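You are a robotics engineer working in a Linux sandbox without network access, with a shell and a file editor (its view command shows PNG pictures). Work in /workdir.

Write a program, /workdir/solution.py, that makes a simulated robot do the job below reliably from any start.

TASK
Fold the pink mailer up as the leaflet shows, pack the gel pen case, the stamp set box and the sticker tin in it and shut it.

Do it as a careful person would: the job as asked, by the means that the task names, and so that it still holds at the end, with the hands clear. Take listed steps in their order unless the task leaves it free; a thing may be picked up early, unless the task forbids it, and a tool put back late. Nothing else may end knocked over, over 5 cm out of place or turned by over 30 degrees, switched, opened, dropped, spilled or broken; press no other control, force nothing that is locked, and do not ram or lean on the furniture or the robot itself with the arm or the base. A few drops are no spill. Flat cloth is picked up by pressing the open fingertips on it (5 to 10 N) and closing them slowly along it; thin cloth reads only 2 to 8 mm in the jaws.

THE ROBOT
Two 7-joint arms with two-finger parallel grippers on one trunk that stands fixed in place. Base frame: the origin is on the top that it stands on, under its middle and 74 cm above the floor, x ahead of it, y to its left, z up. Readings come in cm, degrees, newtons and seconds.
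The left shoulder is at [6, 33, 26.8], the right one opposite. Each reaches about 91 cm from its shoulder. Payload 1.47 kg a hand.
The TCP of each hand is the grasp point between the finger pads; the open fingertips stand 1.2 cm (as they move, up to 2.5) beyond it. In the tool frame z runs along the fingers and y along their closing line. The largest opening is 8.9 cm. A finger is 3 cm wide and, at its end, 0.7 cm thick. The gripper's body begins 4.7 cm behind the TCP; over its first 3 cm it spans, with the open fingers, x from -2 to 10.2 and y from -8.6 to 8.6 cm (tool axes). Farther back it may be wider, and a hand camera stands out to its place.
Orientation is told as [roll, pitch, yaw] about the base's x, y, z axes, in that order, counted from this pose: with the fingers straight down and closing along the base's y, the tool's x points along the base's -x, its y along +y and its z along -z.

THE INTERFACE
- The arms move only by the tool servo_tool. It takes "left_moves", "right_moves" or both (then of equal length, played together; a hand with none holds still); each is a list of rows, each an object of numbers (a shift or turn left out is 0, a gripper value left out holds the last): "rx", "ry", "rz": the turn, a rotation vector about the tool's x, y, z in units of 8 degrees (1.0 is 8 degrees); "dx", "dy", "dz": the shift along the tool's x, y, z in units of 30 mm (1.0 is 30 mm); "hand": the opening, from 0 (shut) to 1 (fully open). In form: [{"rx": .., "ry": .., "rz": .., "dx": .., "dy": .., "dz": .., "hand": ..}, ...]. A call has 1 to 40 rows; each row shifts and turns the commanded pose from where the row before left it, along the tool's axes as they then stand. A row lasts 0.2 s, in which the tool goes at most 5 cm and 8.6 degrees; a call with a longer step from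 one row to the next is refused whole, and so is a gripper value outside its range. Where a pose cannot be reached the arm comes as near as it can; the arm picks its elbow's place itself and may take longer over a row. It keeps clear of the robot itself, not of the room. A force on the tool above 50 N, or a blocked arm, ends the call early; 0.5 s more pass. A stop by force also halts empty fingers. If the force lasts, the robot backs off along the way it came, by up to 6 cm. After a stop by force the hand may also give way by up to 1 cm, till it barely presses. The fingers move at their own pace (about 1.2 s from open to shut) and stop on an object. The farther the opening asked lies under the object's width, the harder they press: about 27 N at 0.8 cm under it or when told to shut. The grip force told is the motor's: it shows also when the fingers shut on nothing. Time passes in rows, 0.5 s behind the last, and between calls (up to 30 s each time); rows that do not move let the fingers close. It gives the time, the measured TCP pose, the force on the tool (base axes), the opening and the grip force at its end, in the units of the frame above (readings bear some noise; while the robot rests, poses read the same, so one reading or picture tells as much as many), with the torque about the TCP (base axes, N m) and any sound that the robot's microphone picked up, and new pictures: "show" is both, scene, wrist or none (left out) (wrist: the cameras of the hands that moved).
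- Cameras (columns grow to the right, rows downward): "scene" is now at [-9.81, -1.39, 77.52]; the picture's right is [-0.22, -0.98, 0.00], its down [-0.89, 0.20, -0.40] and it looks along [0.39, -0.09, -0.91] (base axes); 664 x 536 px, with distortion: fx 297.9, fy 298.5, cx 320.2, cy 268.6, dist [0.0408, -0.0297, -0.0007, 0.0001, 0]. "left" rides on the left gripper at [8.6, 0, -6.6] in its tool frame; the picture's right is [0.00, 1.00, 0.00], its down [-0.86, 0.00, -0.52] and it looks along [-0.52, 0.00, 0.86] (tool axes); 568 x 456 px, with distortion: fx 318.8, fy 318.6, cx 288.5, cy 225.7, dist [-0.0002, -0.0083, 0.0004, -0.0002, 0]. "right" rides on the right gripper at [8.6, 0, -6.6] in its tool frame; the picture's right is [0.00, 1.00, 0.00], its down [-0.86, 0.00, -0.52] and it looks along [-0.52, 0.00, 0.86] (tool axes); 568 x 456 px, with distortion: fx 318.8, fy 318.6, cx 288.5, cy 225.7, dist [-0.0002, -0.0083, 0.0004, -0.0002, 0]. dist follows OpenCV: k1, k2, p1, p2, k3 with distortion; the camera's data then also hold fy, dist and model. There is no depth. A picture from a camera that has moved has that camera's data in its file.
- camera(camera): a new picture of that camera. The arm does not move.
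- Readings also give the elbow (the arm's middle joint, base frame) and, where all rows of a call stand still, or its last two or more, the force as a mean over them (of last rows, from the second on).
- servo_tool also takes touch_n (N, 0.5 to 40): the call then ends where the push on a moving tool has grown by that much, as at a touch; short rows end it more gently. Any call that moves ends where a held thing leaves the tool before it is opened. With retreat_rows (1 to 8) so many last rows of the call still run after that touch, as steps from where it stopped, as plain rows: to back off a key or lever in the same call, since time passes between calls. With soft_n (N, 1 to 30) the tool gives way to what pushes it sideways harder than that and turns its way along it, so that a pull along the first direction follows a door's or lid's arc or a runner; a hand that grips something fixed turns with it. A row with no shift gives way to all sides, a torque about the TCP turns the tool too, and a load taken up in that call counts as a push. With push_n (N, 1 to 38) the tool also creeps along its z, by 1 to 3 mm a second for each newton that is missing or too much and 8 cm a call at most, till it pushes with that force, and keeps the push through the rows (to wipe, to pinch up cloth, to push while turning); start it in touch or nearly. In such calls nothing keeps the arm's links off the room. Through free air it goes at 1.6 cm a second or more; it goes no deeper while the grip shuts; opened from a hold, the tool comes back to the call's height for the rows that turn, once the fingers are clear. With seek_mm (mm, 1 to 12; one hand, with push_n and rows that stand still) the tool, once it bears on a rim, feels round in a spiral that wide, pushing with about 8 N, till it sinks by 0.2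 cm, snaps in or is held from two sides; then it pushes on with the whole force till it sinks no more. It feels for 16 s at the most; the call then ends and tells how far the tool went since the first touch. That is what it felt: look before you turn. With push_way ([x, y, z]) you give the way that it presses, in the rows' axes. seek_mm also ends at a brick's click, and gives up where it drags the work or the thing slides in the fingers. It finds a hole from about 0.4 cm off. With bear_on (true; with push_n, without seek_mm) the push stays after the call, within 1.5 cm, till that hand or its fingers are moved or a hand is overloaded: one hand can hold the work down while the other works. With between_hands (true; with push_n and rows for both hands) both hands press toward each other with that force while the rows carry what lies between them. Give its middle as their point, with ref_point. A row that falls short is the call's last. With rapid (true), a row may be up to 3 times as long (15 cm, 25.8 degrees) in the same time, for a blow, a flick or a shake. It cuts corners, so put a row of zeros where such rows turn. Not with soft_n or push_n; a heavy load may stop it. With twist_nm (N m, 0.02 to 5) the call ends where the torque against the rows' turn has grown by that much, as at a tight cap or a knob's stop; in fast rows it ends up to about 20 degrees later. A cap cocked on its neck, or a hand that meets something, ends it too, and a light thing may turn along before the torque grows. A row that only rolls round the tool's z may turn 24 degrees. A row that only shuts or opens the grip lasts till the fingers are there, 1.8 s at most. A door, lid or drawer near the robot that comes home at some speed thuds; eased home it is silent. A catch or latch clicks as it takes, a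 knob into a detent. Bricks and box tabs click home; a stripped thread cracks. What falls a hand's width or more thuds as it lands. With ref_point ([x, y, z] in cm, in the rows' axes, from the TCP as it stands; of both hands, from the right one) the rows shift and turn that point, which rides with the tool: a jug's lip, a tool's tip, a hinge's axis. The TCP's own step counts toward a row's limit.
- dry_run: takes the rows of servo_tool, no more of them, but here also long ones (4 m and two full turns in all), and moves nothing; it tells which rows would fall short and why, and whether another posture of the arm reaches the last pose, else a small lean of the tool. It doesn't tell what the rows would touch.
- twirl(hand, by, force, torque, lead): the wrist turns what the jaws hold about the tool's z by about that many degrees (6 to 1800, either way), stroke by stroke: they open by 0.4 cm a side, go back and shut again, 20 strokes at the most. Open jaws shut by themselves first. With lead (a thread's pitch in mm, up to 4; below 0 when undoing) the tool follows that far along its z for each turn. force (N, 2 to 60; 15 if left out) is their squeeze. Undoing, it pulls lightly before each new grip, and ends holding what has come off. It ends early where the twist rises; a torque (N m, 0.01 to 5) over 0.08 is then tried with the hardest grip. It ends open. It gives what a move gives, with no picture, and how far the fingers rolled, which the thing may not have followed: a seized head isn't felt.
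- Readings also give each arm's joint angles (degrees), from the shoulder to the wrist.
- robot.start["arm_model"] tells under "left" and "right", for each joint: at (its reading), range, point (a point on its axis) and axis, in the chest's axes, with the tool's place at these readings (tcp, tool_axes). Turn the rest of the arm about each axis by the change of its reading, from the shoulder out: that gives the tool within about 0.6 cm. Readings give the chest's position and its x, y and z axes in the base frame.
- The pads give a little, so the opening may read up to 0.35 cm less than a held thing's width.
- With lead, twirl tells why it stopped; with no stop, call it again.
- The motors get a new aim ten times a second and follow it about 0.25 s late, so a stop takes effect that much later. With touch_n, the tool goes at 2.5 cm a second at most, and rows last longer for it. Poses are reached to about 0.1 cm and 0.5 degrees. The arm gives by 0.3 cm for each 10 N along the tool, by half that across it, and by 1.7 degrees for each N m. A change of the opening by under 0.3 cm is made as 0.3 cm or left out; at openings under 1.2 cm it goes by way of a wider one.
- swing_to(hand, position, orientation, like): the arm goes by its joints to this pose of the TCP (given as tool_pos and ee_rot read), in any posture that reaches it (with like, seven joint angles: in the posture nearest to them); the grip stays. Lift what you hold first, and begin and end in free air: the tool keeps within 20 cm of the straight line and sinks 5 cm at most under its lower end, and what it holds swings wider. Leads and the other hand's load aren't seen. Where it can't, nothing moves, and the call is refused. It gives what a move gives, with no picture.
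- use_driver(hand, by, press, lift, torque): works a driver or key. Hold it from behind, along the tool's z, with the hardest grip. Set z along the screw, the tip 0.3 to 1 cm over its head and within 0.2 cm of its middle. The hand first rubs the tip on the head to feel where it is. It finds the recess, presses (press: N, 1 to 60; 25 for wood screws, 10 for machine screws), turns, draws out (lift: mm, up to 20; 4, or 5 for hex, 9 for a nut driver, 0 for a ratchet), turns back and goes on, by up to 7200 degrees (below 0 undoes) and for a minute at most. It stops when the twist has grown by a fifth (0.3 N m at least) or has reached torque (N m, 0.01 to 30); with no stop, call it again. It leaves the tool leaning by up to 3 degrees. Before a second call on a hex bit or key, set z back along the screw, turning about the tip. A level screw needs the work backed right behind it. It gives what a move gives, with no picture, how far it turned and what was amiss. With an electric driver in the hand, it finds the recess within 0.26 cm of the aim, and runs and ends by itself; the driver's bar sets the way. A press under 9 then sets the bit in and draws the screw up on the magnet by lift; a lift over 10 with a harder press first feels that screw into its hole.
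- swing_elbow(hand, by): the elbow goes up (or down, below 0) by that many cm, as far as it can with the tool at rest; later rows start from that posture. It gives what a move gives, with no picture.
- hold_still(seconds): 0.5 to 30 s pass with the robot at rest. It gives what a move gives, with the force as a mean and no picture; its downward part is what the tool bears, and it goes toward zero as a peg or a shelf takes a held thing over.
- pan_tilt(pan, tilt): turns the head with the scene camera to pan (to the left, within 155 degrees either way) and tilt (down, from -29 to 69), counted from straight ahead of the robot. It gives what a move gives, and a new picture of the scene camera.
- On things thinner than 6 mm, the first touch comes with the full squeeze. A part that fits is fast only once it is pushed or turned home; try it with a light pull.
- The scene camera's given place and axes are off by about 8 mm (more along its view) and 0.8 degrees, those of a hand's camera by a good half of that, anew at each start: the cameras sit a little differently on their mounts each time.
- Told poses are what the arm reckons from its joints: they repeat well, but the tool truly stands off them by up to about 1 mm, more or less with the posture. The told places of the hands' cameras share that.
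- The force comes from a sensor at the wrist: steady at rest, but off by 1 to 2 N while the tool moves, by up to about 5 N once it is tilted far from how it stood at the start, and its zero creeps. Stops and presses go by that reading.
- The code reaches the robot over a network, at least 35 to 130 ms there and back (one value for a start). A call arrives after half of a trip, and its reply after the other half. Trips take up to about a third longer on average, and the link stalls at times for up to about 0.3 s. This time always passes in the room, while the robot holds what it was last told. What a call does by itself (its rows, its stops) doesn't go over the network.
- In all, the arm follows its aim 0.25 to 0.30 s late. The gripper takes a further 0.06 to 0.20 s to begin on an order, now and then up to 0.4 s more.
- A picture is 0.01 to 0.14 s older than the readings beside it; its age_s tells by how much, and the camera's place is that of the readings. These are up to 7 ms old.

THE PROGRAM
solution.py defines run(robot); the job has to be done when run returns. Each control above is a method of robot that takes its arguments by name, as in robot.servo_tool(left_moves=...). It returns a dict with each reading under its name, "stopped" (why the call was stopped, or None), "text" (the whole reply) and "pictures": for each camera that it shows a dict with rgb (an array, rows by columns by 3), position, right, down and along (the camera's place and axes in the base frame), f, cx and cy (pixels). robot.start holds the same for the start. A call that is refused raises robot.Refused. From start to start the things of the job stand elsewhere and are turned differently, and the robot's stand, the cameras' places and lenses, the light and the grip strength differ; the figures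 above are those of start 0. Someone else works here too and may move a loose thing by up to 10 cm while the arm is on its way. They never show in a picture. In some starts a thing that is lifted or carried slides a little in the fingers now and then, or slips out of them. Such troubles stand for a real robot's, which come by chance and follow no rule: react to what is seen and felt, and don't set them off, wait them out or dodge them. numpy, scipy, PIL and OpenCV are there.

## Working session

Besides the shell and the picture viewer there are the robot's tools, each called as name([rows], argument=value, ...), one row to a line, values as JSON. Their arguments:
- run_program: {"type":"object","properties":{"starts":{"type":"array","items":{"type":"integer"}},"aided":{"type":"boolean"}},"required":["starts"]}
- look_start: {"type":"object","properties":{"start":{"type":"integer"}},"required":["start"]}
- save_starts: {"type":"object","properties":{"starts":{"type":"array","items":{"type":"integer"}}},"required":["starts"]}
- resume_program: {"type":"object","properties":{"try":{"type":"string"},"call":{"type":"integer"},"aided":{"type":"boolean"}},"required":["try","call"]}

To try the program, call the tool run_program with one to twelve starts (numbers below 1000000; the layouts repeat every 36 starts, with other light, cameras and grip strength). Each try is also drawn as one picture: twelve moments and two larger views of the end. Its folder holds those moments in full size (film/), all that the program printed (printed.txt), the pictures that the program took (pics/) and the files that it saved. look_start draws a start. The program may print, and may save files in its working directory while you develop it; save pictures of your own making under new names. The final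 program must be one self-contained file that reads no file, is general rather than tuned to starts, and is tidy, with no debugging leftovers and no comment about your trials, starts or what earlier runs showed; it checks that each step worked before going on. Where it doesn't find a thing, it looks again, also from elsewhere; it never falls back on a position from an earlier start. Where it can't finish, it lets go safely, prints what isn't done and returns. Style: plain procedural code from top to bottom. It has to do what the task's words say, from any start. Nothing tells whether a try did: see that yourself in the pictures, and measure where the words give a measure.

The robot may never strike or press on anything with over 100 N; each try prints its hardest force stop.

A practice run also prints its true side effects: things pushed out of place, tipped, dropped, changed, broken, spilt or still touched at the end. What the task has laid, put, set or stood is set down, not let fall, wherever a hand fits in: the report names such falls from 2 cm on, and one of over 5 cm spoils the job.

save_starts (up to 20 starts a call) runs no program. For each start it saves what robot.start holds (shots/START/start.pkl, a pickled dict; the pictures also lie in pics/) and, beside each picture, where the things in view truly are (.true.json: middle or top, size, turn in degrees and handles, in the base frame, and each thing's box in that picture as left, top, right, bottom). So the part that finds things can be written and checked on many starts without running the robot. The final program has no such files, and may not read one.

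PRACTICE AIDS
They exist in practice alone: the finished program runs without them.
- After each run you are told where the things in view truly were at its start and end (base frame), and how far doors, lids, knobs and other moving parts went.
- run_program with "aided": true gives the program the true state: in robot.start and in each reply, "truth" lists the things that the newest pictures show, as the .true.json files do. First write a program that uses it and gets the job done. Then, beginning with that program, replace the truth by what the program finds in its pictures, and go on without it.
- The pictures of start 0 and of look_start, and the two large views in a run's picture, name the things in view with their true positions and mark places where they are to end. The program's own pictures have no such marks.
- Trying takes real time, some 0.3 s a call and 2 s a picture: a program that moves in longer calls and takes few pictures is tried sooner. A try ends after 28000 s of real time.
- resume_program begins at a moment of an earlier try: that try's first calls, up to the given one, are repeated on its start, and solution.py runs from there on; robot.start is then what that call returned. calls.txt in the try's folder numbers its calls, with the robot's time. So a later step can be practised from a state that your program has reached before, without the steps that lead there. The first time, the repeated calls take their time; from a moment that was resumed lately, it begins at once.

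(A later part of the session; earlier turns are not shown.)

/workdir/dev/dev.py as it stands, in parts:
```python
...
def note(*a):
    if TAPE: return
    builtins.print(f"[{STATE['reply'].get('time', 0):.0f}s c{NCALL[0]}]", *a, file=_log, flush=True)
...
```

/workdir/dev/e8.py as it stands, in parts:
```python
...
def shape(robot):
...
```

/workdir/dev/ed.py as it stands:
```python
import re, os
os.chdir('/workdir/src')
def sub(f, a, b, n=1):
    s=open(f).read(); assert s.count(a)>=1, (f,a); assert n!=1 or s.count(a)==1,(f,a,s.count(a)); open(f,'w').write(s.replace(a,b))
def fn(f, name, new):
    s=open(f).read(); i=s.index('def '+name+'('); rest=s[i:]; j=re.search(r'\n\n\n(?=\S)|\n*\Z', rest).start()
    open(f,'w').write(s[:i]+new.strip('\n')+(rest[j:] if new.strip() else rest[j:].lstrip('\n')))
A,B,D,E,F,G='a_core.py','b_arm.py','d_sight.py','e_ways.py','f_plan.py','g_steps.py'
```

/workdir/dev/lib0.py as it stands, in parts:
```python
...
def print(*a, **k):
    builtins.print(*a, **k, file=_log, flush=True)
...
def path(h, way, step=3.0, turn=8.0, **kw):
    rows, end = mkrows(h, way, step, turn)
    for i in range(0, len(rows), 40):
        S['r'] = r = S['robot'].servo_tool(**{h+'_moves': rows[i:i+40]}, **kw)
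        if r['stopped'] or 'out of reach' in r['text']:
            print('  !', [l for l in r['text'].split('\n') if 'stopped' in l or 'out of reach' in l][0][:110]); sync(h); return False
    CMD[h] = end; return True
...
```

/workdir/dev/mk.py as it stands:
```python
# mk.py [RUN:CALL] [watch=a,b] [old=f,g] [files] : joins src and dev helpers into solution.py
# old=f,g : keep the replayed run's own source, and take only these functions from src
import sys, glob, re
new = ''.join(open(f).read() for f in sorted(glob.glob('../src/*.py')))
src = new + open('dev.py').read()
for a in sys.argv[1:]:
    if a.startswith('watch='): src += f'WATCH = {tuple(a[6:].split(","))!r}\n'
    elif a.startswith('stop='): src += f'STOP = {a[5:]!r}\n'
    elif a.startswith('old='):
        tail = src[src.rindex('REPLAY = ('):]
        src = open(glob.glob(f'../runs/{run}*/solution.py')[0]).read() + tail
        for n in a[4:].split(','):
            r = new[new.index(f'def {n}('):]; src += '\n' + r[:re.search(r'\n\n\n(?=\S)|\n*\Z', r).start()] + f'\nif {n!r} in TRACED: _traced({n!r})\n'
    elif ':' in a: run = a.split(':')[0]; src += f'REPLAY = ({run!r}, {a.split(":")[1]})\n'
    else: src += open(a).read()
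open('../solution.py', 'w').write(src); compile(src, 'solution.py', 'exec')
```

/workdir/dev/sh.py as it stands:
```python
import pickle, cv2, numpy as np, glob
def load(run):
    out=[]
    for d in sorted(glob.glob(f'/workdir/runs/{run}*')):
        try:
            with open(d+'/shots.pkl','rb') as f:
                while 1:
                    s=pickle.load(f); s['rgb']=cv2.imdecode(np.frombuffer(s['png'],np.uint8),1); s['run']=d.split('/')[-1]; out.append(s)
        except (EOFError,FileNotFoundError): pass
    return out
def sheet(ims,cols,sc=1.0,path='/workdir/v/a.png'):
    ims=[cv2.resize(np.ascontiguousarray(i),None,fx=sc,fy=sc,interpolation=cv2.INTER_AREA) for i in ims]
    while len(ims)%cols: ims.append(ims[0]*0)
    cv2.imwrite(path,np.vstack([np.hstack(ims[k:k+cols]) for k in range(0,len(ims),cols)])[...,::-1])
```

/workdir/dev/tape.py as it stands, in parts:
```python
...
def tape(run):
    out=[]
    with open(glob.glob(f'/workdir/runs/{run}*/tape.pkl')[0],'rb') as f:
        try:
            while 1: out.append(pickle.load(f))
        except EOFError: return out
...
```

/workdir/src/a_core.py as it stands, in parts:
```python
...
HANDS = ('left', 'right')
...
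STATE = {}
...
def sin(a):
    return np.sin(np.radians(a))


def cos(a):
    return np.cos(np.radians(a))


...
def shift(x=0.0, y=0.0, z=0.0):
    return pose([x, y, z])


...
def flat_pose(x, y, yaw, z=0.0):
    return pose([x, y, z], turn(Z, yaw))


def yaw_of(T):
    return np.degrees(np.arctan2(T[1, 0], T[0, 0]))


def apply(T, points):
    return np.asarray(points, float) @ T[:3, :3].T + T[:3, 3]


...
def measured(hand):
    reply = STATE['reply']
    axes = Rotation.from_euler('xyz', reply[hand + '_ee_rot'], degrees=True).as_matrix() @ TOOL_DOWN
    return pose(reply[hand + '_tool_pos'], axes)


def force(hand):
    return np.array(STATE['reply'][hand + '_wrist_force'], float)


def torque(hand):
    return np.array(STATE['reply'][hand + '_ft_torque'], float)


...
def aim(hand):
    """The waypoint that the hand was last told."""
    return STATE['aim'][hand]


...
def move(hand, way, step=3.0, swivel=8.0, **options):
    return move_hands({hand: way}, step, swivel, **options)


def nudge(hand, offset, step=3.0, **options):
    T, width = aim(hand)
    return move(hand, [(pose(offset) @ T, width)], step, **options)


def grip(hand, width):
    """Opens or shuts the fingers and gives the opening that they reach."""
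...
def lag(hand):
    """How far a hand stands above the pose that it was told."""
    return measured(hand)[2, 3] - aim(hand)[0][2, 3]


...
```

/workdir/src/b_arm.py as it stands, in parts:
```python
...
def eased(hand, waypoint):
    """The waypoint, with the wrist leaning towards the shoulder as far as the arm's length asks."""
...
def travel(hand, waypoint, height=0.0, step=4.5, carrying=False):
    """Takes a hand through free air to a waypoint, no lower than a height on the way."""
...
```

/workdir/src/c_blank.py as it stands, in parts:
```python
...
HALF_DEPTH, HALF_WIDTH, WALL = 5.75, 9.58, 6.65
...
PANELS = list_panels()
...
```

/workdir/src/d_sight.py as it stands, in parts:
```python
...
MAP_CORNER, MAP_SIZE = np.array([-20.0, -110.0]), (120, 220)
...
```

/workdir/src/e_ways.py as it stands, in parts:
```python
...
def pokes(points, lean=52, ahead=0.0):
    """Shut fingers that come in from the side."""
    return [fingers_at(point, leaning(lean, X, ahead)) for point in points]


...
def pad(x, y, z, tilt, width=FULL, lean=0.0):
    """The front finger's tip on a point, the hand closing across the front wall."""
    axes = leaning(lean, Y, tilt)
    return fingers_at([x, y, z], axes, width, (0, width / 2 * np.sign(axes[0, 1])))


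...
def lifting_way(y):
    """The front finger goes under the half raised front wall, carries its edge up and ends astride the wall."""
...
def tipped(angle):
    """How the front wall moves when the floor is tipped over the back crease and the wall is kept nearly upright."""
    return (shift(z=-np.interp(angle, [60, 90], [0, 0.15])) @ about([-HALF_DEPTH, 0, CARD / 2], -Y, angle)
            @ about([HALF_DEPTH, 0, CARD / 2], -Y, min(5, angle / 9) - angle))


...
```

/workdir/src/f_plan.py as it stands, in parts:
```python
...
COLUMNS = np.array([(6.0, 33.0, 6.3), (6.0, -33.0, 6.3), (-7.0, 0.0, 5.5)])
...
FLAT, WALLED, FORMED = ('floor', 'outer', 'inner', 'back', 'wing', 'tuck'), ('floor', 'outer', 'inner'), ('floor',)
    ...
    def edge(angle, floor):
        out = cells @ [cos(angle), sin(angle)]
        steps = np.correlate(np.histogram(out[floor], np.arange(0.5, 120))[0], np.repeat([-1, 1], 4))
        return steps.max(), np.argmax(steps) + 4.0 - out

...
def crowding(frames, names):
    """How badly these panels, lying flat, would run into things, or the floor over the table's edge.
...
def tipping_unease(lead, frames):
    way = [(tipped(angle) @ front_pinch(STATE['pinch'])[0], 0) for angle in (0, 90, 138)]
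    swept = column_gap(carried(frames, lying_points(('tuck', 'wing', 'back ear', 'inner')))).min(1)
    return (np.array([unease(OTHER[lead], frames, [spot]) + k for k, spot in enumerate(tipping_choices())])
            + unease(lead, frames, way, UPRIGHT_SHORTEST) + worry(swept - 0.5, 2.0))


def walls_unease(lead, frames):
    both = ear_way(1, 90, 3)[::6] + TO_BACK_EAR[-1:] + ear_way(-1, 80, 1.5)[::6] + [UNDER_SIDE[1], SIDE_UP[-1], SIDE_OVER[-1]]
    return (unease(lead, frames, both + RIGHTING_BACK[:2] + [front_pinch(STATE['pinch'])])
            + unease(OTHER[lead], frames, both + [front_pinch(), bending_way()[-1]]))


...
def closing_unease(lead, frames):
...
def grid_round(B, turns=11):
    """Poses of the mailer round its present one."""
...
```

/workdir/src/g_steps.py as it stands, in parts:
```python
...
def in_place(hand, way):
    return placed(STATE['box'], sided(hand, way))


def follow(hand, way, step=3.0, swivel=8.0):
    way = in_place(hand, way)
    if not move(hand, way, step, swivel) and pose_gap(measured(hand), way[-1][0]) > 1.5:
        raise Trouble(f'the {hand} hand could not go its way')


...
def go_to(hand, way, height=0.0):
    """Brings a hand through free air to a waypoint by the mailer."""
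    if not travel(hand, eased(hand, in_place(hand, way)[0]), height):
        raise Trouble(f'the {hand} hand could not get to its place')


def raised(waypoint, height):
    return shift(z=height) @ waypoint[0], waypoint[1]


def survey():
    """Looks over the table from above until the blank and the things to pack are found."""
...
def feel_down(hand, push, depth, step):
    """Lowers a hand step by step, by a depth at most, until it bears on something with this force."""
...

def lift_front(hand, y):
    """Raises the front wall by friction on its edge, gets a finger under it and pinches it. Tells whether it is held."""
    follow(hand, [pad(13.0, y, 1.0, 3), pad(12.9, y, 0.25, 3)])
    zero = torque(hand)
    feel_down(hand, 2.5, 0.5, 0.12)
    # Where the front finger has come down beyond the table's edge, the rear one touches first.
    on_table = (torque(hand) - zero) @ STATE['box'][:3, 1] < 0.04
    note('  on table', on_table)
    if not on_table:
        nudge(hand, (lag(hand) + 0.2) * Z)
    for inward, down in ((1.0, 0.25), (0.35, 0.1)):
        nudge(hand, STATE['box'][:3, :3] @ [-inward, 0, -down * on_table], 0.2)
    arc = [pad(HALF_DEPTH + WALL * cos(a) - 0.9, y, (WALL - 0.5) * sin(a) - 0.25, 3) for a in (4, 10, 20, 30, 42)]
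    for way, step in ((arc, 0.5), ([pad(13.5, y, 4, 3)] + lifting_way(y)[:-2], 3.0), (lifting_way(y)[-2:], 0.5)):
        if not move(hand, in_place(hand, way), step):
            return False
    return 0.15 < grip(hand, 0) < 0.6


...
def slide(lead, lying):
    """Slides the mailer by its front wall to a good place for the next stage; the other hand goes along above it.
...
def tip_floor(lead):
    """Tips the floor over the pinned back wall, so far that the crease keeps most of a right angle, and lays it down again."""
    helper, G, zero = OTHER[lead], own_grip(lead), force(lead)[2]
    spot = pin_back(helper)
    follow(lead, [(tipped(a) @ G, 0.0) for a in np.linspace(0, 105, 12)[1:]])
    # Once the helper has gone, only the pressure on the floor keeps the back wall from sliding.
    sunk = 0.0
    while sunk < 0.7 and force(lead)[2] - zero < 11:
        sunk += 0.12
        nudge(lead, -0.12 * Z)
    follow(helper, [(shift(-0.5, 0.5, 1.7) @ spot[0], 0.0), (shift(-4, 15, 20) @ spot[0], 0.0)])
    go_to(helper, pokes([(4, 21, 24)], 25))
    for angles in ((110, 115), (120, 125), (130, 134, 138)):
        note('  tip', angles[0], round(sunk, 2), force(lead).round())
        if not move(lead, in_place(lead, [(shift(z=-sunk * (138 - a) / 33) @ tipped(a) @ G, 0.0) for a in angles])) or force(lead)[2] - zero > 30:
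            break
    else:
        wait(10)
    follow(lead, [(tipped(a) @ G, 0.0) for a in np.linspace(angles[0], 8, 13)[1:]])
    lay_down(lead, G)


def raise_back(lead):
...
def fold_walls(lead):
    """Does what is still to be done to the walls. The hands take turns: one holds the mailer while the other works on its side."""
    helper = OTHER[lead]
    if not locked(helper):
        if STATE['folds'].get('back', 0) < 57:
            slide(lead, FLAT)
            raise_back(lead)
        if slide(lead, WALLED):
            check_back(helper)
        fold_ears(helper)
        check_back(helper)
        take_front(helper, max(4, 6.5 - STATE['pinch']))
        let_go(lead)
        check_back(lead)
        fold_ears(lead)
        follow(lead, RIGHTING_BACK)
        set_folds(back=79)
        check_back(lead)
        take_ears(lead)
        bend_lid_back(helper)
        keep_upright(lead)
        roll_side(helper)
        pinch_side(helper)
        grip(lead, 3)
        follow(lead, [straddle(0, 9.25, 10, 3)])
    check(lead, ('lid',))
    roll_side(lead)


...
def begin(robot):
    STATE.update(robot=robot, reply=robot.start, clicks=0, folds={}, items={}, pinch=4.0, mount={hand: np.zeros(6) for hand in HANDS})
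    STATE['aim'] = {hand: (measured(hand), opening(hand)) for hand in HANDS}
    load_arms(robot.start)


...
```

View /workdir/runs/111_start479/film/11_496s.png

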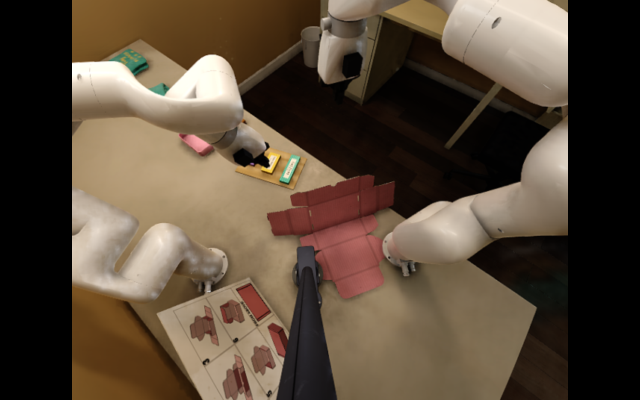

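```bash
cd /workdir/dev; cat > /tmp/e3.py <<'EOF'
exec(open('/workdir/dev/ed.py').read())
fn(G,'lift_front','''
def push_edge(hand, steps):
    """Pushes a finger towards the front wall's edge, by steps (inward, down). Tells whether it has met the edge."""
    zero = force(hand)
    for inward, down in steps:
        nudge(hand, STATE['box'][:3, :3] @ [-inward, 0, -down], 0.2)
    note('  edge force', round((force(hand) - zero) @ STATE['box'][:3, 0], 1), measured(hand)[2, 3].round(2))
    return (force(hand) - zero) @ STATE['box'][:3, 0] > 4


def lift_front(hand, y):
    """Raises the front wall by friction on its edge, gets a finger under it and pinches it. Tells whether it is held."""
    follow(hand, [pad(13.0, y, 1.0, 3), pad(12.9, y, 0.25, 3)])
    zero = torque(hand)
    feel_down(hand, 2.5, 0.5, 0.12)
    touching, met = aim(hand), False
    # Where the front finger has come down beyond the table's edge, the rear one touches first.
    # The front one then goes in level with the table's top, and lower only if the wall hangs lower.
    if (torque(hand) - zero) @ STATE['box'][:3, 1] > 0.04:
        note('  on table', False)
        nudge(hand, (lag(hand) + 0.2) * Z)
        met = push_edge(hand, ((0.4, 0), (0.6, 0.15), (0.35, 0.1)))
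        if not met:
            move(hand, [raised(touching, 0.5), touching], 0.4)
    if not met:
        push_edge(hand, ((1.0, 0.25), (0.35, 0.1)))
    arc = [pad(HALF_DEPTH + WALL * cos(a) - 0.9, y, (WALL - 0.5) * sin(a) - 0.25, 3) for a in (4, 10, 20, 30, 42)]
    for way, step in ((arc, 0.5), ([pad(13.5, y, 4, 3)] + lifting_way(y)[:-2], 3.0), (lifting_way(y)[-2:], 0.5)):
        if not move(hand, in_place(hand, way), step):
            return False
    return 0.15 < grip(hand, 0) < 0.6
''')
sub(G,'''    follow(helper, [(shift(-0.5, 0.5, 1.7) @ spot[0], 0.0), (shift(-4, 15, 20) @ spot[0], 0.0)])
    go_to(helper, pokes([(4, 21, 24)], 25))
    for angles in ((110, 115), (120, 125), (130, 134, 138)):
        note('  tip', angles[0], round(sunk, 2), force(lead).round())
        if not move(lead, in_place(lead, [(shift(z=-sunk * (138 - a) / 33) @ tipped(a) @ G, 0.0) for a in angles])) or force(lead)[2] - zero > 30:
            break
''','''    move(helper, in_place(helper, [(shift(-0.5, 0.5, 1.7) @ spot[0], 0.0), (shift(-4, 15, 20) @ spot[0], 0.0)]))
    clear = travel(helper, eased(helper, in_place(helper, pokes([(4, 21, 24)], 25))[0]))
    for angles in ((110, 115), (120, 125), (130, 134, 138)):
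        note('  tip', angles[0], round(sunk, 2), force(lead).round())
        way = in_place(lead, [(shift(z=-sunk * (138 - a) / 33) @ tipped(a) @ G, 0.0) for a in angles])
        if not (clear and move(lead, way)) or force(lead)[2] - zero > 30:
            break
''')
EOF
python3 /tmp/e3.py; ls ../runs/*471*/film; cat ../runs/111_start471/log.txt | head -40 | cut -c1-250
```

```text
00_0s.png
01_17s.png
02_34s.png
03_56s.png
04_77s.png
05_96s.png
06_111s.png
07_133s.png
08_162s.png
09_193s.png
10_230s.png
11_260s.png
[11s c5] survey [0.47, 0.67, 0.41]
[17s c9] survey [0.47, 0.67, 0.46]
[17s c9] == drag
[17s c9] lead right 476 [array([ 68., -44.,  16.]), array([ 65., -44.,  16.])] (np.float64(0.9), np.float64(276.8))
[27s c12] look r ok 0.96 moved(0.1 -0.0 -0) | true (-0.1 -0.0 z0.2 y-0 t0)
[36s c19] stopped: stopped in row 2 (right hand): the held thing left the tool; the commanded pose is now the measured one
[39s c22] look r ok 0.96 moved(1.1 -0.6 -2) | true (0.0 -0.1 z0.2 y-0 t0)
[39s c22] lead right 366 [array([ 66., -44.,  14.]), array([ 65., -44.,  14.])] (np.float64(0.5), np.float64(270.4))
[53s c26] look r ok 0.95 moved(-0.0 -0.2 -0) | true (0.1 0.1 z0.2 y0 t0)
[56s c28] look r ok 0.93 moved(-0.0 0.1 0) | true (0.1 0.0 z0.2 y-0 t0)
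[60s c30] look l ok 0.98 moved(0.4 0.6 0) | true (-0.3 -0.6 z0.2 y-0 t0)
[64s c32] look l ok 0.94 moved(-1.2 -0.5 -0) | true (0.8 -0.1 z0.2 y0 t0)
[64s c32] calibrated 4 0.96 {'left': array([ 0.3, -0.7, -0.2,  0.3, -0.2,  0.3]), 'right': array([-0.1,  0. ,  0.6,  0.3,  0.5,  0.1])}
[64s c32] == raise_front right
[64s c32]   pin 12 1 332.0 -4.5
[71s c35] look r ok 0.77 moved(0.0 0.2 0) | true (-0.0 -0.2 z0.2 y-0 t0)
[73s c36] short: left 3.0 [ 56.7  92.6 -24.4  19.8  21.9  19.3  95.4] ['left hand out of reach, approached as far as the arm can: row 3 (row 3: the arm is stretched; short by 0.7 cm and 1.0 degrees)', "left joints allow a turn about the tool's z of: 
[82s c42] look r ok 0.94 moved(-0.1 -0.1 -0) front=-0 | true (0.0 -0.0 z0.2 y0 t0) front=0
[82s c42] == drag
[82s c42] lead right 370 [array([ 66., -44.,  14.]), array([ 65., -44.,  14.])] (np.float64(0.4), np.float64(273.6))
[88s c46] look r ok 0.95 moved(-0.0 0.0 0) front=1 | true (0.0 -0.1 z0.2 y-0 t0)
[92s c48] look r ok 0.93 moved(0.0 -0.0 -0) front=-1 | true (0.0 -0.0 z0.2 y0 t0) front=0
[96s c50] look l ok 0.98 moved(0.0 -0.1 -0) front=0 | true (0.0 0.0 z0.2 y0 t0)
[100s c52] look l ok 0.95 moved(-0.1 -0.1 -0) front=0 | true (0.1 0.1 z0.2 y0 t0) front=0
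[100s c52] calibrated 4 0.96 {'left': array([ 0.3, -0.7, -0.2,  0.4, -0.3,  0.3]), 'right': array([-0.1, -0. ,  0.6,  0.3,  0.5,  0. ])}
[100s c52] == raise_front right
[100s c52]   pin 12 1 334.0 -4.5
[108s c55] look r ok 0.79 moved(0.1 0.3 1) front=-2 | true (-0.1 -0.2 z0.2 y-1 t0) front=0
[110s c56] short: left 3.0 [ 55.6  92.7 -20.1  18.9  15.4  19.6  97.9] ['left hand out of reach, approached as far as the arm can: row 3 (row 3: the arm is stretched; short by 0.7 cm and 1.0 degrees)', "left joints allow a turn about the tool's z of:
[119s c62] look r ok 0.93 moved(-0.1 -0.2 -1) front=0 | true (0.0 -0.0 z0.2 y-0 t0) front=0
[119s c62] == drag
[119s c62] lead right 371 [array([ 66., -44.,  14.]), array([ 65., -44.,  14.])] (np.float64(0.4), np.float64(275.0))
[126s c66] look r ok 0.95 moved(-0.0 0.1 0) front=1 | true (0.0 -0.1 z0.2 y-0 t0)
[129s c68] look r ok 0.93 moved(-0.0 -0.0 -0) front=-0 | true (0.0 -0.1 z0.2 y-0 t0) front=0
[133s c70] look l ok 0.97 moved(0.0 -0.1 -0) front=2 | true (0.0 0.0 z0.2 y0 t0)
[136s c72] look l ok 0.97 moved(-0.0 0.0 -0) front=0 | true (0.0 0.0 z0.2 y0 t0) front=0
[136s c72] calibrated 4 0.96 {'left': array([ 0.3, -0.7, -0.2,  0.3, -0.3,  0.2]), 'right': array([-0.2,  0. ,  0.6,  0.4,  0.6,  0. ])}
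[136s c72] == raise_front right
[136s c72]   pin 12 1 332.0 -4.5
[144s c75] look r ok 0.80 moved(0.1 0.2 1) front=-2 | true (-0.1 -0.2 z0.2 y-1 t0) front=0
```

look_start(start=3)

```text
time: 0.0
left_tool_pos: [54.01, -1.25, 26.29]
left_ee_rot: [0.0, 0.0, 0.1]
left_wrist_force: [0.0, 0.0, 0.0]
left_ft_torque: [0.0, 0.0, 0.0]
left_gripper_width: 8.89
left_gripper_force: 0.1
left_joint angles: [18.3, 24.4, 22.6, 80.8, -9.4, 76.6, -138.7]
left_elbow: [21.1, 25.9, 51.49]
right_tool_pos: [46.46, -46.87, 25.65]
right_ee_rot: [0.0, 0.0, 0.0]
right_wrist_force: [0.0, 0.0, 0.0]
right_ft_torque: [0.0, 0.0, 0.0]
right_gripper_width: 8.89
right_gripper_force: 0.1
right_joint angles: [-80.2, -17.1, 55.6, 121.6, 15.1, 68.9, 148.6]
right_elbow: [9.29, -26.61, 55.7]
chest position: [-0.01, -0.0, 26.8]
chest axes: [[1.0, 0.0004, 0.0], [-0.0004, 1.0, 0.0], [0.0, 0.0, 1.0]]
head pan, tilt: [-13.3, 50.8]
pictures: runs/112_start3/pics/000_scene.png, runs/112_start3/pics/000_right.png, runs/112_start3/pics/000_left.png
```

View /workdir/runs/112_start3/pics/000_scene.png

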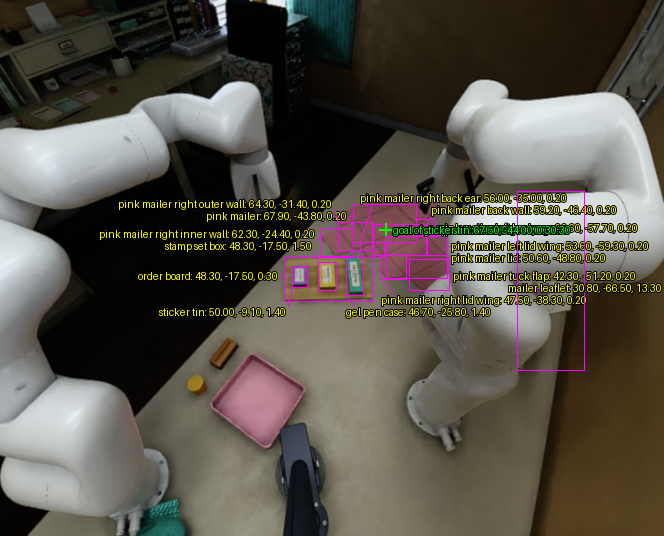

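```bash
cd /workdir/src; grep -n "MAP_CORNER, MAP_SIZE =\|^MAP_\|^BOARD\|^ITEMS" -A2 d_sight.py | head -30; ls /workdir/dev/*.py | tr '\n' ' '
```

```text
182:MAP_CORNER, MAP_SIZE = np.array([-20.0, -110.0]), (120, 220)
183-BLANK_OUTLINES = [panel[3] for panel in PANELS.values()]
184-
--
222:ITEMS = {'gel pen case': ((13.5, 4.0, 1.6), (-0.75, 0.0)),
223-         'stamp set box': ((9.5, 4.8, 1.7), (0.0, -0.7)),
224-         'sticker tin': ((7.0, 4.5, 1.6), (0.1, 0.45))}
225:BOARD = 0.6
226-
227-
/workdir/dev/clean.py /workdir/dev/dev.py /workdir/dev/dev0.py /workdir/dev/e1.py /workdir/dev/e10.py /workdir/dev/e11.py /workdir/dev/e12.py /workdir/dev/e13.py /workdir/dev/e2.py /workdir/dev/e3.py /workdir/dev/e4.py /workdir/dev/e5.py /workdir/dev/e6.py /workdir/dev/e7.py /workdir/dev/e8.py /workdir/dev/e9.py /workdir/dev/ed.py /workdir/dev/f1.py /workdir/dev/f10.py /workdir/dev/f11.py /workdir/dev/f2.py /workdir/dev/f3.py /workdir/dev/f4.py /workdir/dev/f5.py /workdir/dev/f6.py /workdir/dev/f7.py /workdir/dev/f8.py /workdir/dev/f9.py /workdir/dev/fz.py /workdir/dev/g1.py /workdir/dev/g2.py /workdir/dev/g3.py /workdir/dev/g4.py /workdir/dev/g5.py /workdir/dev/g6.py /workdir/dev/g7.py /workdir/dev/geo.py /workdir/dev/h1.py /workdir/dev/ik1.py /workdir/dev/lay.py /workdir/dev/lib0.py /workdir/dev/maps.py /workdir/dev/mk.py /workdir/dev/mock.py /workdir/dev/mont.py /workdir/dev/off.py /workdir/dev/ortho.py /workdir/dev/p0.py /workdir/dev/p1.py /workdir/dev/p2.py /workdir/dev/p3.py /workdir/dev/q0.py /workdir/dev/q1.py /workdir/dev/q10.py /workdir/dev/q11.py /workdir/dev/q12.py /workdir/dev/q13.py /workdir/dev/q14.py /workdir/dev/q15.py /workdir/dev/q2.py /workdir/dev/q20.py /workdir/dev/q21.py /workdir/dev/q3.py /workdir/dev/q4.py /workdir/dev/q5.py /workdir/dev/q6.py /workdir/dev/q7.py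 /workdir/dev/q8.py /workdir/dev/q9.py /workdir/dev/r1.py /workdir/dev/r10.py /workdir/dev/r2.py /workdir/dev/r3.py /workdir/dev/r4.py /workdir/dev/r5.py /workdir/dev/r6.py /workdir/dev/r7.py /workdir/dev/r8.py /workdir/dev/r9.py /workdir/dev/sh.py /workdir/dev/sm.py /workdir/dev/t.py /workdir/dev/t1.py /workdir/dev/t2.py /workdir/dev/t3.py /workdir/dev/tape.py /workdir/dev/v1.py /workdir/dev/w1.py /workdir/dev/w2.py /workdir/dev/w3.py /workdir/dev/x1.py /workdir/dev/x2.py /workdir/dev/x3.py /workdir/dev/x4.py /workdir/dev/x5.py /workdir/dev/x6.py /workdir/dev/x7.py /workdir/dev/x8.py 
```

```bash
cd /workdir/dev; cat tape.py; cat > rp.py <<'EOF'
# replays a run's survey through the present source
from off import *
import pickle
def _unpack(out):
    if isinstance(out, dict) and out.get('pictures'):
        return dict(out, pictures={k: dict(p, rgb=cv2.imdecode(np.frombuffer(p['rgb'], np.uint8), 1)) for k, p in out['pictures'].items()})
    return out
class Fake:
    class Refused(Exception): pass
    def __init__(s,run):
        s.f=open(glob.glob(f'/workdir/runs/{run}*/tape.pkl')[0],'rb'); s.start=_unpack(pickle.load(s.f)[1])
    def __getattr__(s,n):
        def g(**k):
            m,out=pickle.load(s.f); assert m==n,(m,n)
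            if isinstance(out,str): raise s.Refused(out)
            return _unpack(out)
        return g
def surveyed(run):
    import os
    c=f'/tmp/sv_{run}.pkl'
    if os.path.exists(c): STATE.update(pickle.load(open(c,'rb'))); return STATE['box']
    begin(Fake(run)); survey(); pickle.dump({k:v for k,v in STATE.items() if k!='robot'},open(c,'wb')); return STATE['box']
f=lambda B:f'({B[0,3]:3.0f} {B[1,3]:3.0f} {yaw_of(B):3.0f})'
def draw(frames,names=FLAT,path='/workdir/v/a.png'):
    r=STATE['room']; im=np.full(r['table'].shape+(3,),200,np.uint8); im[r['table']<0]=40; im[r['low']<0]=(60,160,220); im[r['tall']<0]=(200,80,80)
    im=cv2.resize(im,None,fx=5,fy=5,interpolation=0)
    px=lambda p:np.round((np.asarray(p)[...,:2]-MAP_CORNER)*5).astype(np.int32)
    sw=im.shape[0]==MAP_SIZE[0]*5
    q=(lambda p:px(p)[...,::-1]) if sw else px
    for x,y,rr in COLUMNS: cv2.circle(im,tuple(map(int,q([x,y]))),int(rr*5),(0,0,0),2)
    for B,nm in frames:
        for n,P in PANELS.items():
            if any(w in n for w in nm): cv2.polylines(im,[np.ascontiguousarray(q(apply(B,[(*p,0) for p in P[3]])))],True,(0,0,255),1)
    cv2.imwrite(path,im[::-1,::-1] if sw else im.transpose(1,0,2)[::-1,::-1])
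EOF
cat > q22.py <<'EOF'
from rp import *
for run in sys.argv[1:]:
  B=surveyed(run); print(run,f(B))
  spots,frames=grid_round(flat_pose(44,-10,0))
  x,y,yaw=spots.reshape(-1,3).T
  out=[(B,FLAT)]
  for lead in HANDS:
    cl=closing_unease(lead,frames); wa=walls_unease(lead,frames); ti=tipping_unease(lead,frames).min(0)
    for nm,c,l in (('flat',ti,FLAT),('walled',wa,WALLED),('formed',cl,FORMED)):
        cr=crowding(frames,l); t=c+cr+(yaw/25)**2; k=t.argmin(); print(lead,nm,f(frames[k]),round(c[k],1),round(cr[k],1),'closing',round(cl[k],1))
        if lead=='right' and l!=FORMED: out.append((frames[k],l))
  draw(out)
EOF
python3 q22.py 111_start479 111_start471
```

```text
import pickle,sys,glob,numpy as np
def tape(run):
    out=[]
    with open(glob.glob(f'/workdir/runs/{run}*/tape.pkl')[0],'rb') as f:
        try:
            while 1: out.append(pickle.load(f))
        except EOFError: return out
if __name__=='__main__':
    T=tape(sys.argv[1]); h=sys.argv[2]; last=None
    for k,(n,r) in enumerate(T):
        if isinstance(r,dict) and int(sys.argv[3])<=k<=int(sys.argv[4]) and h+'_joint angles' in r:
            j=np.round(r[h+'_joint angles']).astype(int)
            if last is None or np.abs(j-last).max()>int(sys.argv[5]): print(k,n[:5],round(r['time']),j,np.round(r[h+'_tool_pos']),np.round(r[h+'_elbow'])); last=j
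survey [0.6, 0.66, 0.45]
survey [0.61, 0.66, 0.45]
111_start479 ( 17 -16 -45)
left flat ( 30  -4  54) 0.6 0.0 closing 302.9
left walled ( 29  23  -6) 10.2 2.6 closing 80.4
left formed ( 32  23 -18) 7.8 0.8 closing 7.8
right flat ( 34  -6  48) 0.0 0.8 closing 52.8
right walled ( 30  23 -12) 11.6 3.3 closing 24.9
right formed ( 30  23 -18) 3.4 0.0 closing 3.4
survey [0.47, 0.67, 0.41]
survey [0.47, 0.67, 0.46]
111_start471 ( 68 -44  16)
left flat ( 32 -20   0) 149.6 3.1 closing 83.9
left walled ( 35 -30  18) 20.5 22.1 closing 8.0
left formed ( 29 -31 -12) 3.8 0.0 closing 3.8
right flat ( 65 -43  12) 9.4 4.7 closing 923.1
right walled ( 36 -34  24) 12.3 17.2 closing 46.0
right formed ( 29 -37 -12) 4.2 0.0 closing 4.2
```

View /workdir/v/a.png

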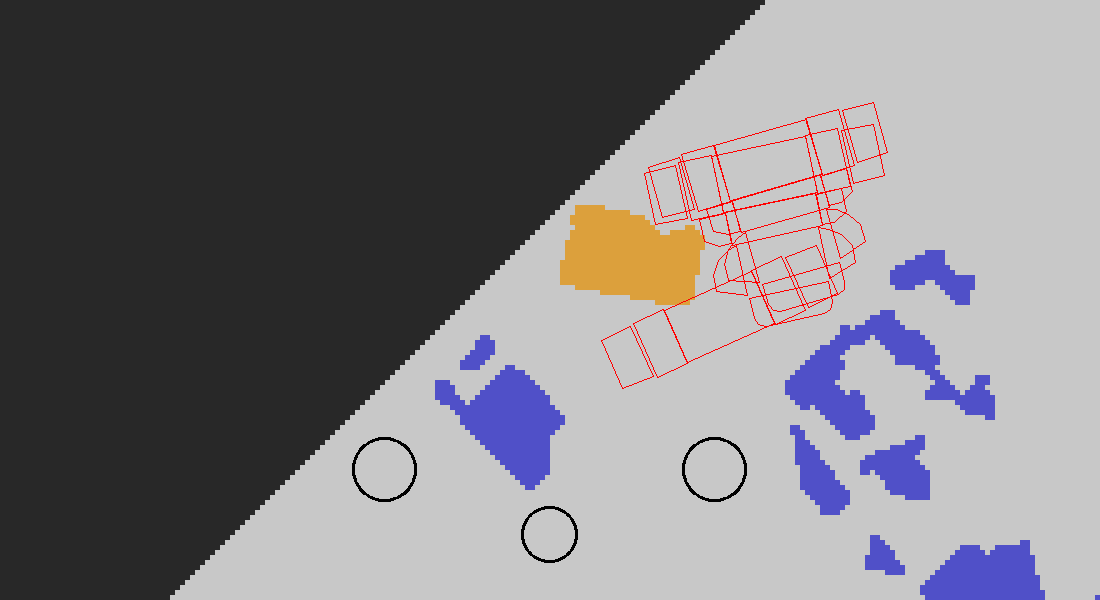

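```bash
cd /workdir/dev; cat > /tmp/e4.py <<'EOF'
exec(open('/workdir/dev/ed.py').read())
sub(G,'''            slide(lead, FLAT)
            raise_back(lead)
''','''            # A plan turns the blank only so far; a second one goes on from there.
            if slide(lead, FLAT):
                slide(lead, FLAT)
            raise_back(lead)
''')
EOF
python3 /tmp/e4.py; python3 mk.py; python3 -c "
for l in (19,11,7,30,16,17,6,28,25,32,9,29): print(l, 504+l)"
```

```text
19 523
11 515
7 511
30 534
16 520
17 521
6 510
28 532
25 529
32 536
9 513
29 533
```

run_program(starts=[523,515,511,534,520,521,510,532,529,536,513,533], aided=true)

```text
start 523: the program ran to its end; ended at 635 s after 337 calls; force stops 0; side effects: none; picture: runs/113_start523/film.png
truly, at the start (base frame, cm): pink mailer middle [43.7, -56.6, 0.2], turned 87.0 degrees; gel pen case middle [34.6, -27.1, 1.4], turned -117.0 degrees; pink mailer inside top [43.3, -56.6, 0.3], turned 87.0 degrees; stamp set box middle [27.0, -23.3, 1.5], turned -117.0 degrees; sticker tin middle [19.5, -19.4, 1.4], turned -117.0 degrees; pink mailer back wall middle [34.5, -56.2, 0.2], turned to -0.0 degrees (shut 90.0, open 0.0); pink mailer right back ear middle [35.2, -44.4, 0.2], turned to 0.0 degrees (shut 90.0, open 0.0); pink mailer right outer wall middle [44.2, -43.7, 0.2], turned to -0.0 degrees (shut 90.0, open 0.0); pink mailer lid middle [25.6, -55.8, 0.2], turned to -0.0 degrees (shut 90.0, open 0.0); caddy middle [36.5, 13.0, 1.8], turned 90.0 degrees; burnisher middle [51.5, 9.0, 1.2], turned 94.0 degrees; pink mailer right lid wing middle [26.1, -44.8, 0.2], turned to 0.0 degrees (shut 90.0, open 0.0); pink mailer right wall top middle [44.4, -40.0, 0.2], turned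 to 0.0 degrees (shut 90.0, open 0.0); pink mailer front wall middle [52.7, -57.0, 0.2], turned to 0.0 degrees (shut 90.0, open 0.0); pink mailer left back ear middle [34.2, -68.0, 0.2], turned to 0.0 degrees (shut 90.0, open 0.0); order board middle [27.0, -23.3, 0.3], turned -117.0 degrees
truly, at the end (base frame, cm): pink mailer middle [53.4, -28.9, 0.2], turned 90.0 degrees; pink mailer inside top [53.0, -28.9, 0.3], turned 90.0 degrees; stamp set box middle [54.1, -28.8, 2.8], turned 90.0 degrees; sticker tin middle [53.5, -29.2, 4.4], turned 89.0 degrees; pink mailer right wall top middle [53.4, -19.6, 6.9], turned to 83.8 degrees (shut 90.0, open 0.0); pink mailer right lid wing middle [53.2, -20.7, 4.3], turned to 95.2 degrees (shut 90.0, open 0.0); pink mailer right inner wall middle [53.4, -20.0, 3.6], turned to 95.6 degrees (shut 90.0, open 0.0); pink mailer right outer wall middle [53.4, -19.3, 3.5], turned to 89.6 degrees (shut 90.0, open 0.0); pink mailer lid middle [53.2, -28.9, 6.8], turned to 90.9 degrees (shut 90.0, open 0.0); pink mailer tuck flap middle [58.8, -28.9, 3.8], turned to 88.7 degrees (shut 90.0, open 0.0); pink mailer back wall middle [47.6, -28.9, 3.5], turned to 89.4 degrees (shut 90.0, open 0.0); pink mailer front wall middle [59.1, -28.9, 3.5], turned to 90.5 degrees (shut 90.0, open 0.0); pink mailer left wall top middle [53.3, -38.1, 6.9], turned to 83.8 degrees (shut 90.0, open 0.0); pink mailer left outer wall middle [53.3, -38.5, 3.5], turned to 89.6 degrees (shut 90.0, open 0.0); pink mailer left lid wing middle [53.1, -37.0, 4.4], turned to 98.4 degrees (shut 90.0, open 0.0); pink mailer left inner wall middle [53.3, -37.8, 3.6], turned to 95.6 degrees (shut 90.0, open 0.0)
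truly, parts that move: pink mailer back wall turns from 90 (shut) to 0 (open) degrees: -0 at the start, -0 to 137.2 on the way, 89.4 at the end; pink mailer right back ear turns from 90 (shut) to 0 (open) degrees: 0 at the start, 0 to 158.2 on the way, 89.5 at the end; pink mailer right outer wall turns from 90 (shut) to 0 (open) degrees: -0 at the start, -24.6 to 90.5 on the way, 89.6 at the end; pink mailer lid turns from 90 (shut) to 0 (open) degrees: -0 at the start, -40.8 to 91.2 on the way, 90.9 at the end; pink mailer right lid wing turns from 90 (shut) to 0 (open) degrees: 0 at the start, 0 to 164.6 on the way, 95.2 at the end; pink mailer right wall top turns from 90 (shut) to 0 (open) degrees: 0 at the start, 0 to 83.8 on the way, 83.8 at the end; pink mailer front wall turns from 90 (shut) to 0 (open) degrees: 0 at the start, -42.7 to 91.1 on the way, 90.5 at the end; pink mailer left back ear turns from 90 (shut) to 0 (open) degrees: 0 at the start, -0.4 to 159.6 on the way, 89.5 at the end
Done: the mailer is folded, packed and shut.

start 515: the program ran to its end; ended at 327 s after 164 calls; force stops 1, the hardest at 57 N; side effects: none; picture: runs/113_start515/film.png
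truly, at the start (base frame, cm): pink mailer middle [17.5, -16.4, 0.2], turned 45.0 degrees; gel pen case middle [42.1, 3.7, 1.4], turned 155.0 degrees; pink mailer inside top [17.2, -16.1, 0.3], turned 45.0 degrees; stamp set box middle [45.7, 11.4, 1.5], turned 155.0 degrees; sticker tin middle [49.2, 19.1, 1.4], turned 155.0 degrees; pink mailer right front ear middle [32.2, -14.4, 0.2], turned to -0.0 degrees (shut 90.0, open 0.0); pink mailer front wall middle [23.9, -22.9, 0.2], turned to 0.0 degrees (shut 90.0, open 0.0); order board middle [45.7, 11.4, 0.3], turned 155.0 degrees; pink mailer right outer wall middle [26.7, -7.3, 0.2], turned to -0.0 degrees (shut 90.0, open 0.0); pink mailer right wall top middle [29.3, -4.7, 0.2], turned to 0.0 degrees (shut 90.0, open 0.0); pink mailer right inner wall middle [31.9, -2.1, 0.2], turned to 0.0 degrees (shut 90.0, open 0.0); pink mailer left front ear middle [15.5, -31.1, 0.2], turned to -0.0 degrees (shut 90.0, open 0.0); pink mailer right back ear middle [19.5, -1.7, 0.2], turned to 0.0 degrees (shut 90.0, open 0.0); pink mailer right lid wing middle [12.5, 4.1, 0.2], turned to 0.0 degrees (shut 90.0, open 0.0); pink mailer back wall middle [11.1, -10.0, 0.2], turned to -0.0 degrees (shut 90.0, open 0.0); pink mailer left outer wall middle [8.3, -25.6, 0.2], turned to -0.0 degrees (shut 90.0, open 0.0)
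truly, at the end (base frame, cm): pink mailer middle [20.7, -0.7, 0.3], turned 93.0 degrees; gel pen case middle [41.6, 6.4, 1.4], turned 149.0 degrees; pink mailer inside top [20.3, -0.7, 0.4], turned 93.0 degrees; stamp set box middle [46.0, 13.7, 1.5], turned 149.0 degrees; sticker tin middle [50.4, 21.0, 1.4], turned 149.0 degrees; pink mailer tuck flap middle [7.9, -1.5, 19.9], turned to 0.1 degrees (shut 90.0, open 0.0); pink mailer front wall middle [28.5, -0.3, 2.9], turned to 51.8 degrees (shut 90.0, open 0.0); pink mailer lid middle [10.8, -1.3, 11.8], turned to 0.0 degrees (shut 90.0, open 0.0); pink mailer right front ear middle [28.3, 11.4, 2.6], turned to -12.3 degrees (shut 90.0, open 0.0); pink mailer left lid wing middle [11.4, -12.2, 11.7], turned to 1.0 degrees (shut 90.0, open 0.0); pink mailer right lid wing middle [10.3, 9.6, 12.0], turned to 0.5 degrees (shut 90.0, open 0.0); pink mailer left front ear middle [29.0, -12.1, 2.7], turned to 0.4 degrees (shut 90.0, open 0.0); pink mailer right wall top middle [19.9, 16.0, 0.2], turned to 0.9 degrees (shut 90.0, open 0.0); pink mailer right inner wall middle [19.7, 19.6, 0.2], turned to 0.6 degrees (shut 90.0, open 0.0); pink mailer right outer wall middle [20.1, 12.3, 0.3], turned to -2.5 degrees (shut 90.0, open 0.0); pink mailer back wall middle [13.8, -1.0, 3.4], turned to 70.2 degrees (shut 90.0, open 0.0)
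truly, parts that move: pink mailer right front ear turns from 90 (shut) to 0 (open) degrees: -0 at the start, -23.1 to 1.5 on the way, -12.3 at the end; pink mailer front wall turns from 90 (shut) to 0 (open) degrees: 0 at the start, -40.3 to 89.9 on the way, 51.8 at the end; pink mailer right outer wall turns from 90 (shut) to 0 (open) degrees: -0 at the start, -20.9 to 2.3 on the way, -2.5 at the end; pink mailer right wall top turns from 90 (shut) to 0 (open) degrees: 0 at the start, 0 to 1.2 on the way, 0.9 at the end; pink mailer right inner wall turns from 90 (shut) to 0 (open) degrees: 0 at the start, 0 to 0.6 on the way, 0.6 at the end; pink mailer left front ear turns from 90 (shut) to 0 (open) degrees: -0 at the start, -0 to 0.4 on the way, 0.4 at the end; pink mailer right back ear turns from 90 (shut) to 0 (open) degrees: 0 at the start, 0 to 1.3 on the way, 0.3 at the end; pink mailer right lid wing turns from 90 (shut) to 0 (open) degrees: 0 at the start, 0 to 0.7 on the way, 0.5 at the end
Not done: folding the mailer, packing it, shutting it; the left hand could not get to its place.

start 511: the program ran to its end; ended at 657 s after 339 calls; force stops 0; side effects: none; picture: runs/113_start511/film.png
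truly, at the start (base frame, cm): pink mailer middle [37.1, -55.3, 0.2], turned 104.0 degrees; gel pen case middle [19.3, -21.3, 1.4], turned 163.0 degrees; pink mailer inside top [36.7, -55.4, 0.3], turned 104.0 degrees; stamp set box middle [21.7, -13.1, 1.5], turned 163.0 degrees; sticker tin middle [24.1, -5.0, 1.4], turned 163.0 degrees; burnisher middle [41.5, 19.0, 1.2], turned 94.0 degrees; pink mailer front wall middle [45.9, -53.1, 0.2], turned to 0.0 degrees (shut 90.0, open 0.0); pink mailer right outer wall middle [34.0, -42.7, 0.2], turned to -0.0 degrees (shut 90.0, open 0.0); pink mailer back wall middle [28.2, -57.5, 0.2], turned to -0.0 degrees (shut 90.0, open 0.0); pink mailer right front ear middle [43.0, -41.7, 0.2], turned to -0.0 degrees (shut 90.0, open 0.0); order board middle [21.7, -13.1, 0.3], turned 163.0 degrees; pink mailer right back ear middle [25.6, -46.0, 0.2], turned to 0.0 degrees (shut 90.0, open 0.0); pink mailer right wall top middle [33.1, -39.1, 0.2], turned to 0.0 degrees (shut 90.0, open 0.0); pink mailer left outer wall middle [40.2, -67.8, 0.2], turned to -0.0 degrees (shut 90.0, open 0.0); pink mailer left front ear middle [48.6, -64.6, 0.2], turned to -0.0 degrees (shut 90.0, open 0.0); pink mailer right inner wall middle [32.2, -35.6, 0.2], turned to 0.0 degrees (shut 90.0, open 0.0)
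truly, at the end (base frame, cm): pink mailer middle [42.3, -46.0, 0.2], turned 96.0 degrees; stamp set box middle [42.8, -45.8, 2.8], turned -84.0 degrees; sticker tin middle [42.5, -45.9, 4.4], turned -84.0 degrees; pink mailer right wall top middle [41.3, -36.8, 6.9], turned to 90.0 degrees (shut 90.0, open 0.0); pink mailer right lid wing middle [41.2, -37.8, 4.3], turned to 94.9 degrees (shut 90.0, open 0.0); pink mailer right outer wall middle [41.3, -36.4, 3.5], turned to 89.6 degrees (shut 90.0, open 0.0); pink mailer right inner wall middle [41.3, -37.2, 3.6], turned to 89.4 degrees (shut 90.0, open 0.0); pink mailer lid middle [42.1, -46.0, 6.7], turned to 91.5 degrees (shut 90.0, open 0.0); pink mailer left wall top middle [43.2, -55.2, 6.9], turned to 88.2 degrees (shut 90.0, open 0.0); pink mailer tuck flap middle [47.6, -45.4, 3.6], turned to 88.1 degrees (shut 90.0, open 0.0); pink mailer back wall middle [36.5, -46.6, 3.5], turned to 89.7 degrees (shut 90.0, open 0.0); pink mailer front wall middle [47.9, -45.4, 3.5], turned to 90.6 degrees (shut 90.0, open 0.0); pink mailer left outer wall middle [43.3, -55.5, 3.5], turned to 89.6 degrees (shut 90.0, open 0.0); pink mailer left lid wing middle [42.9, -54.2, 4.3], turned to 95.2 degrees (shut 90.0, open 0.0); pink mailer left inner wall middle [43.2, -54.8, 3.6], turned to 91.2 degrees (shut 90.0, open 0.0); pink mailer left front ear middle [46.4, -54.9, 3.3], turned to 89.5 degrees (shut 90.0, open 0.0)
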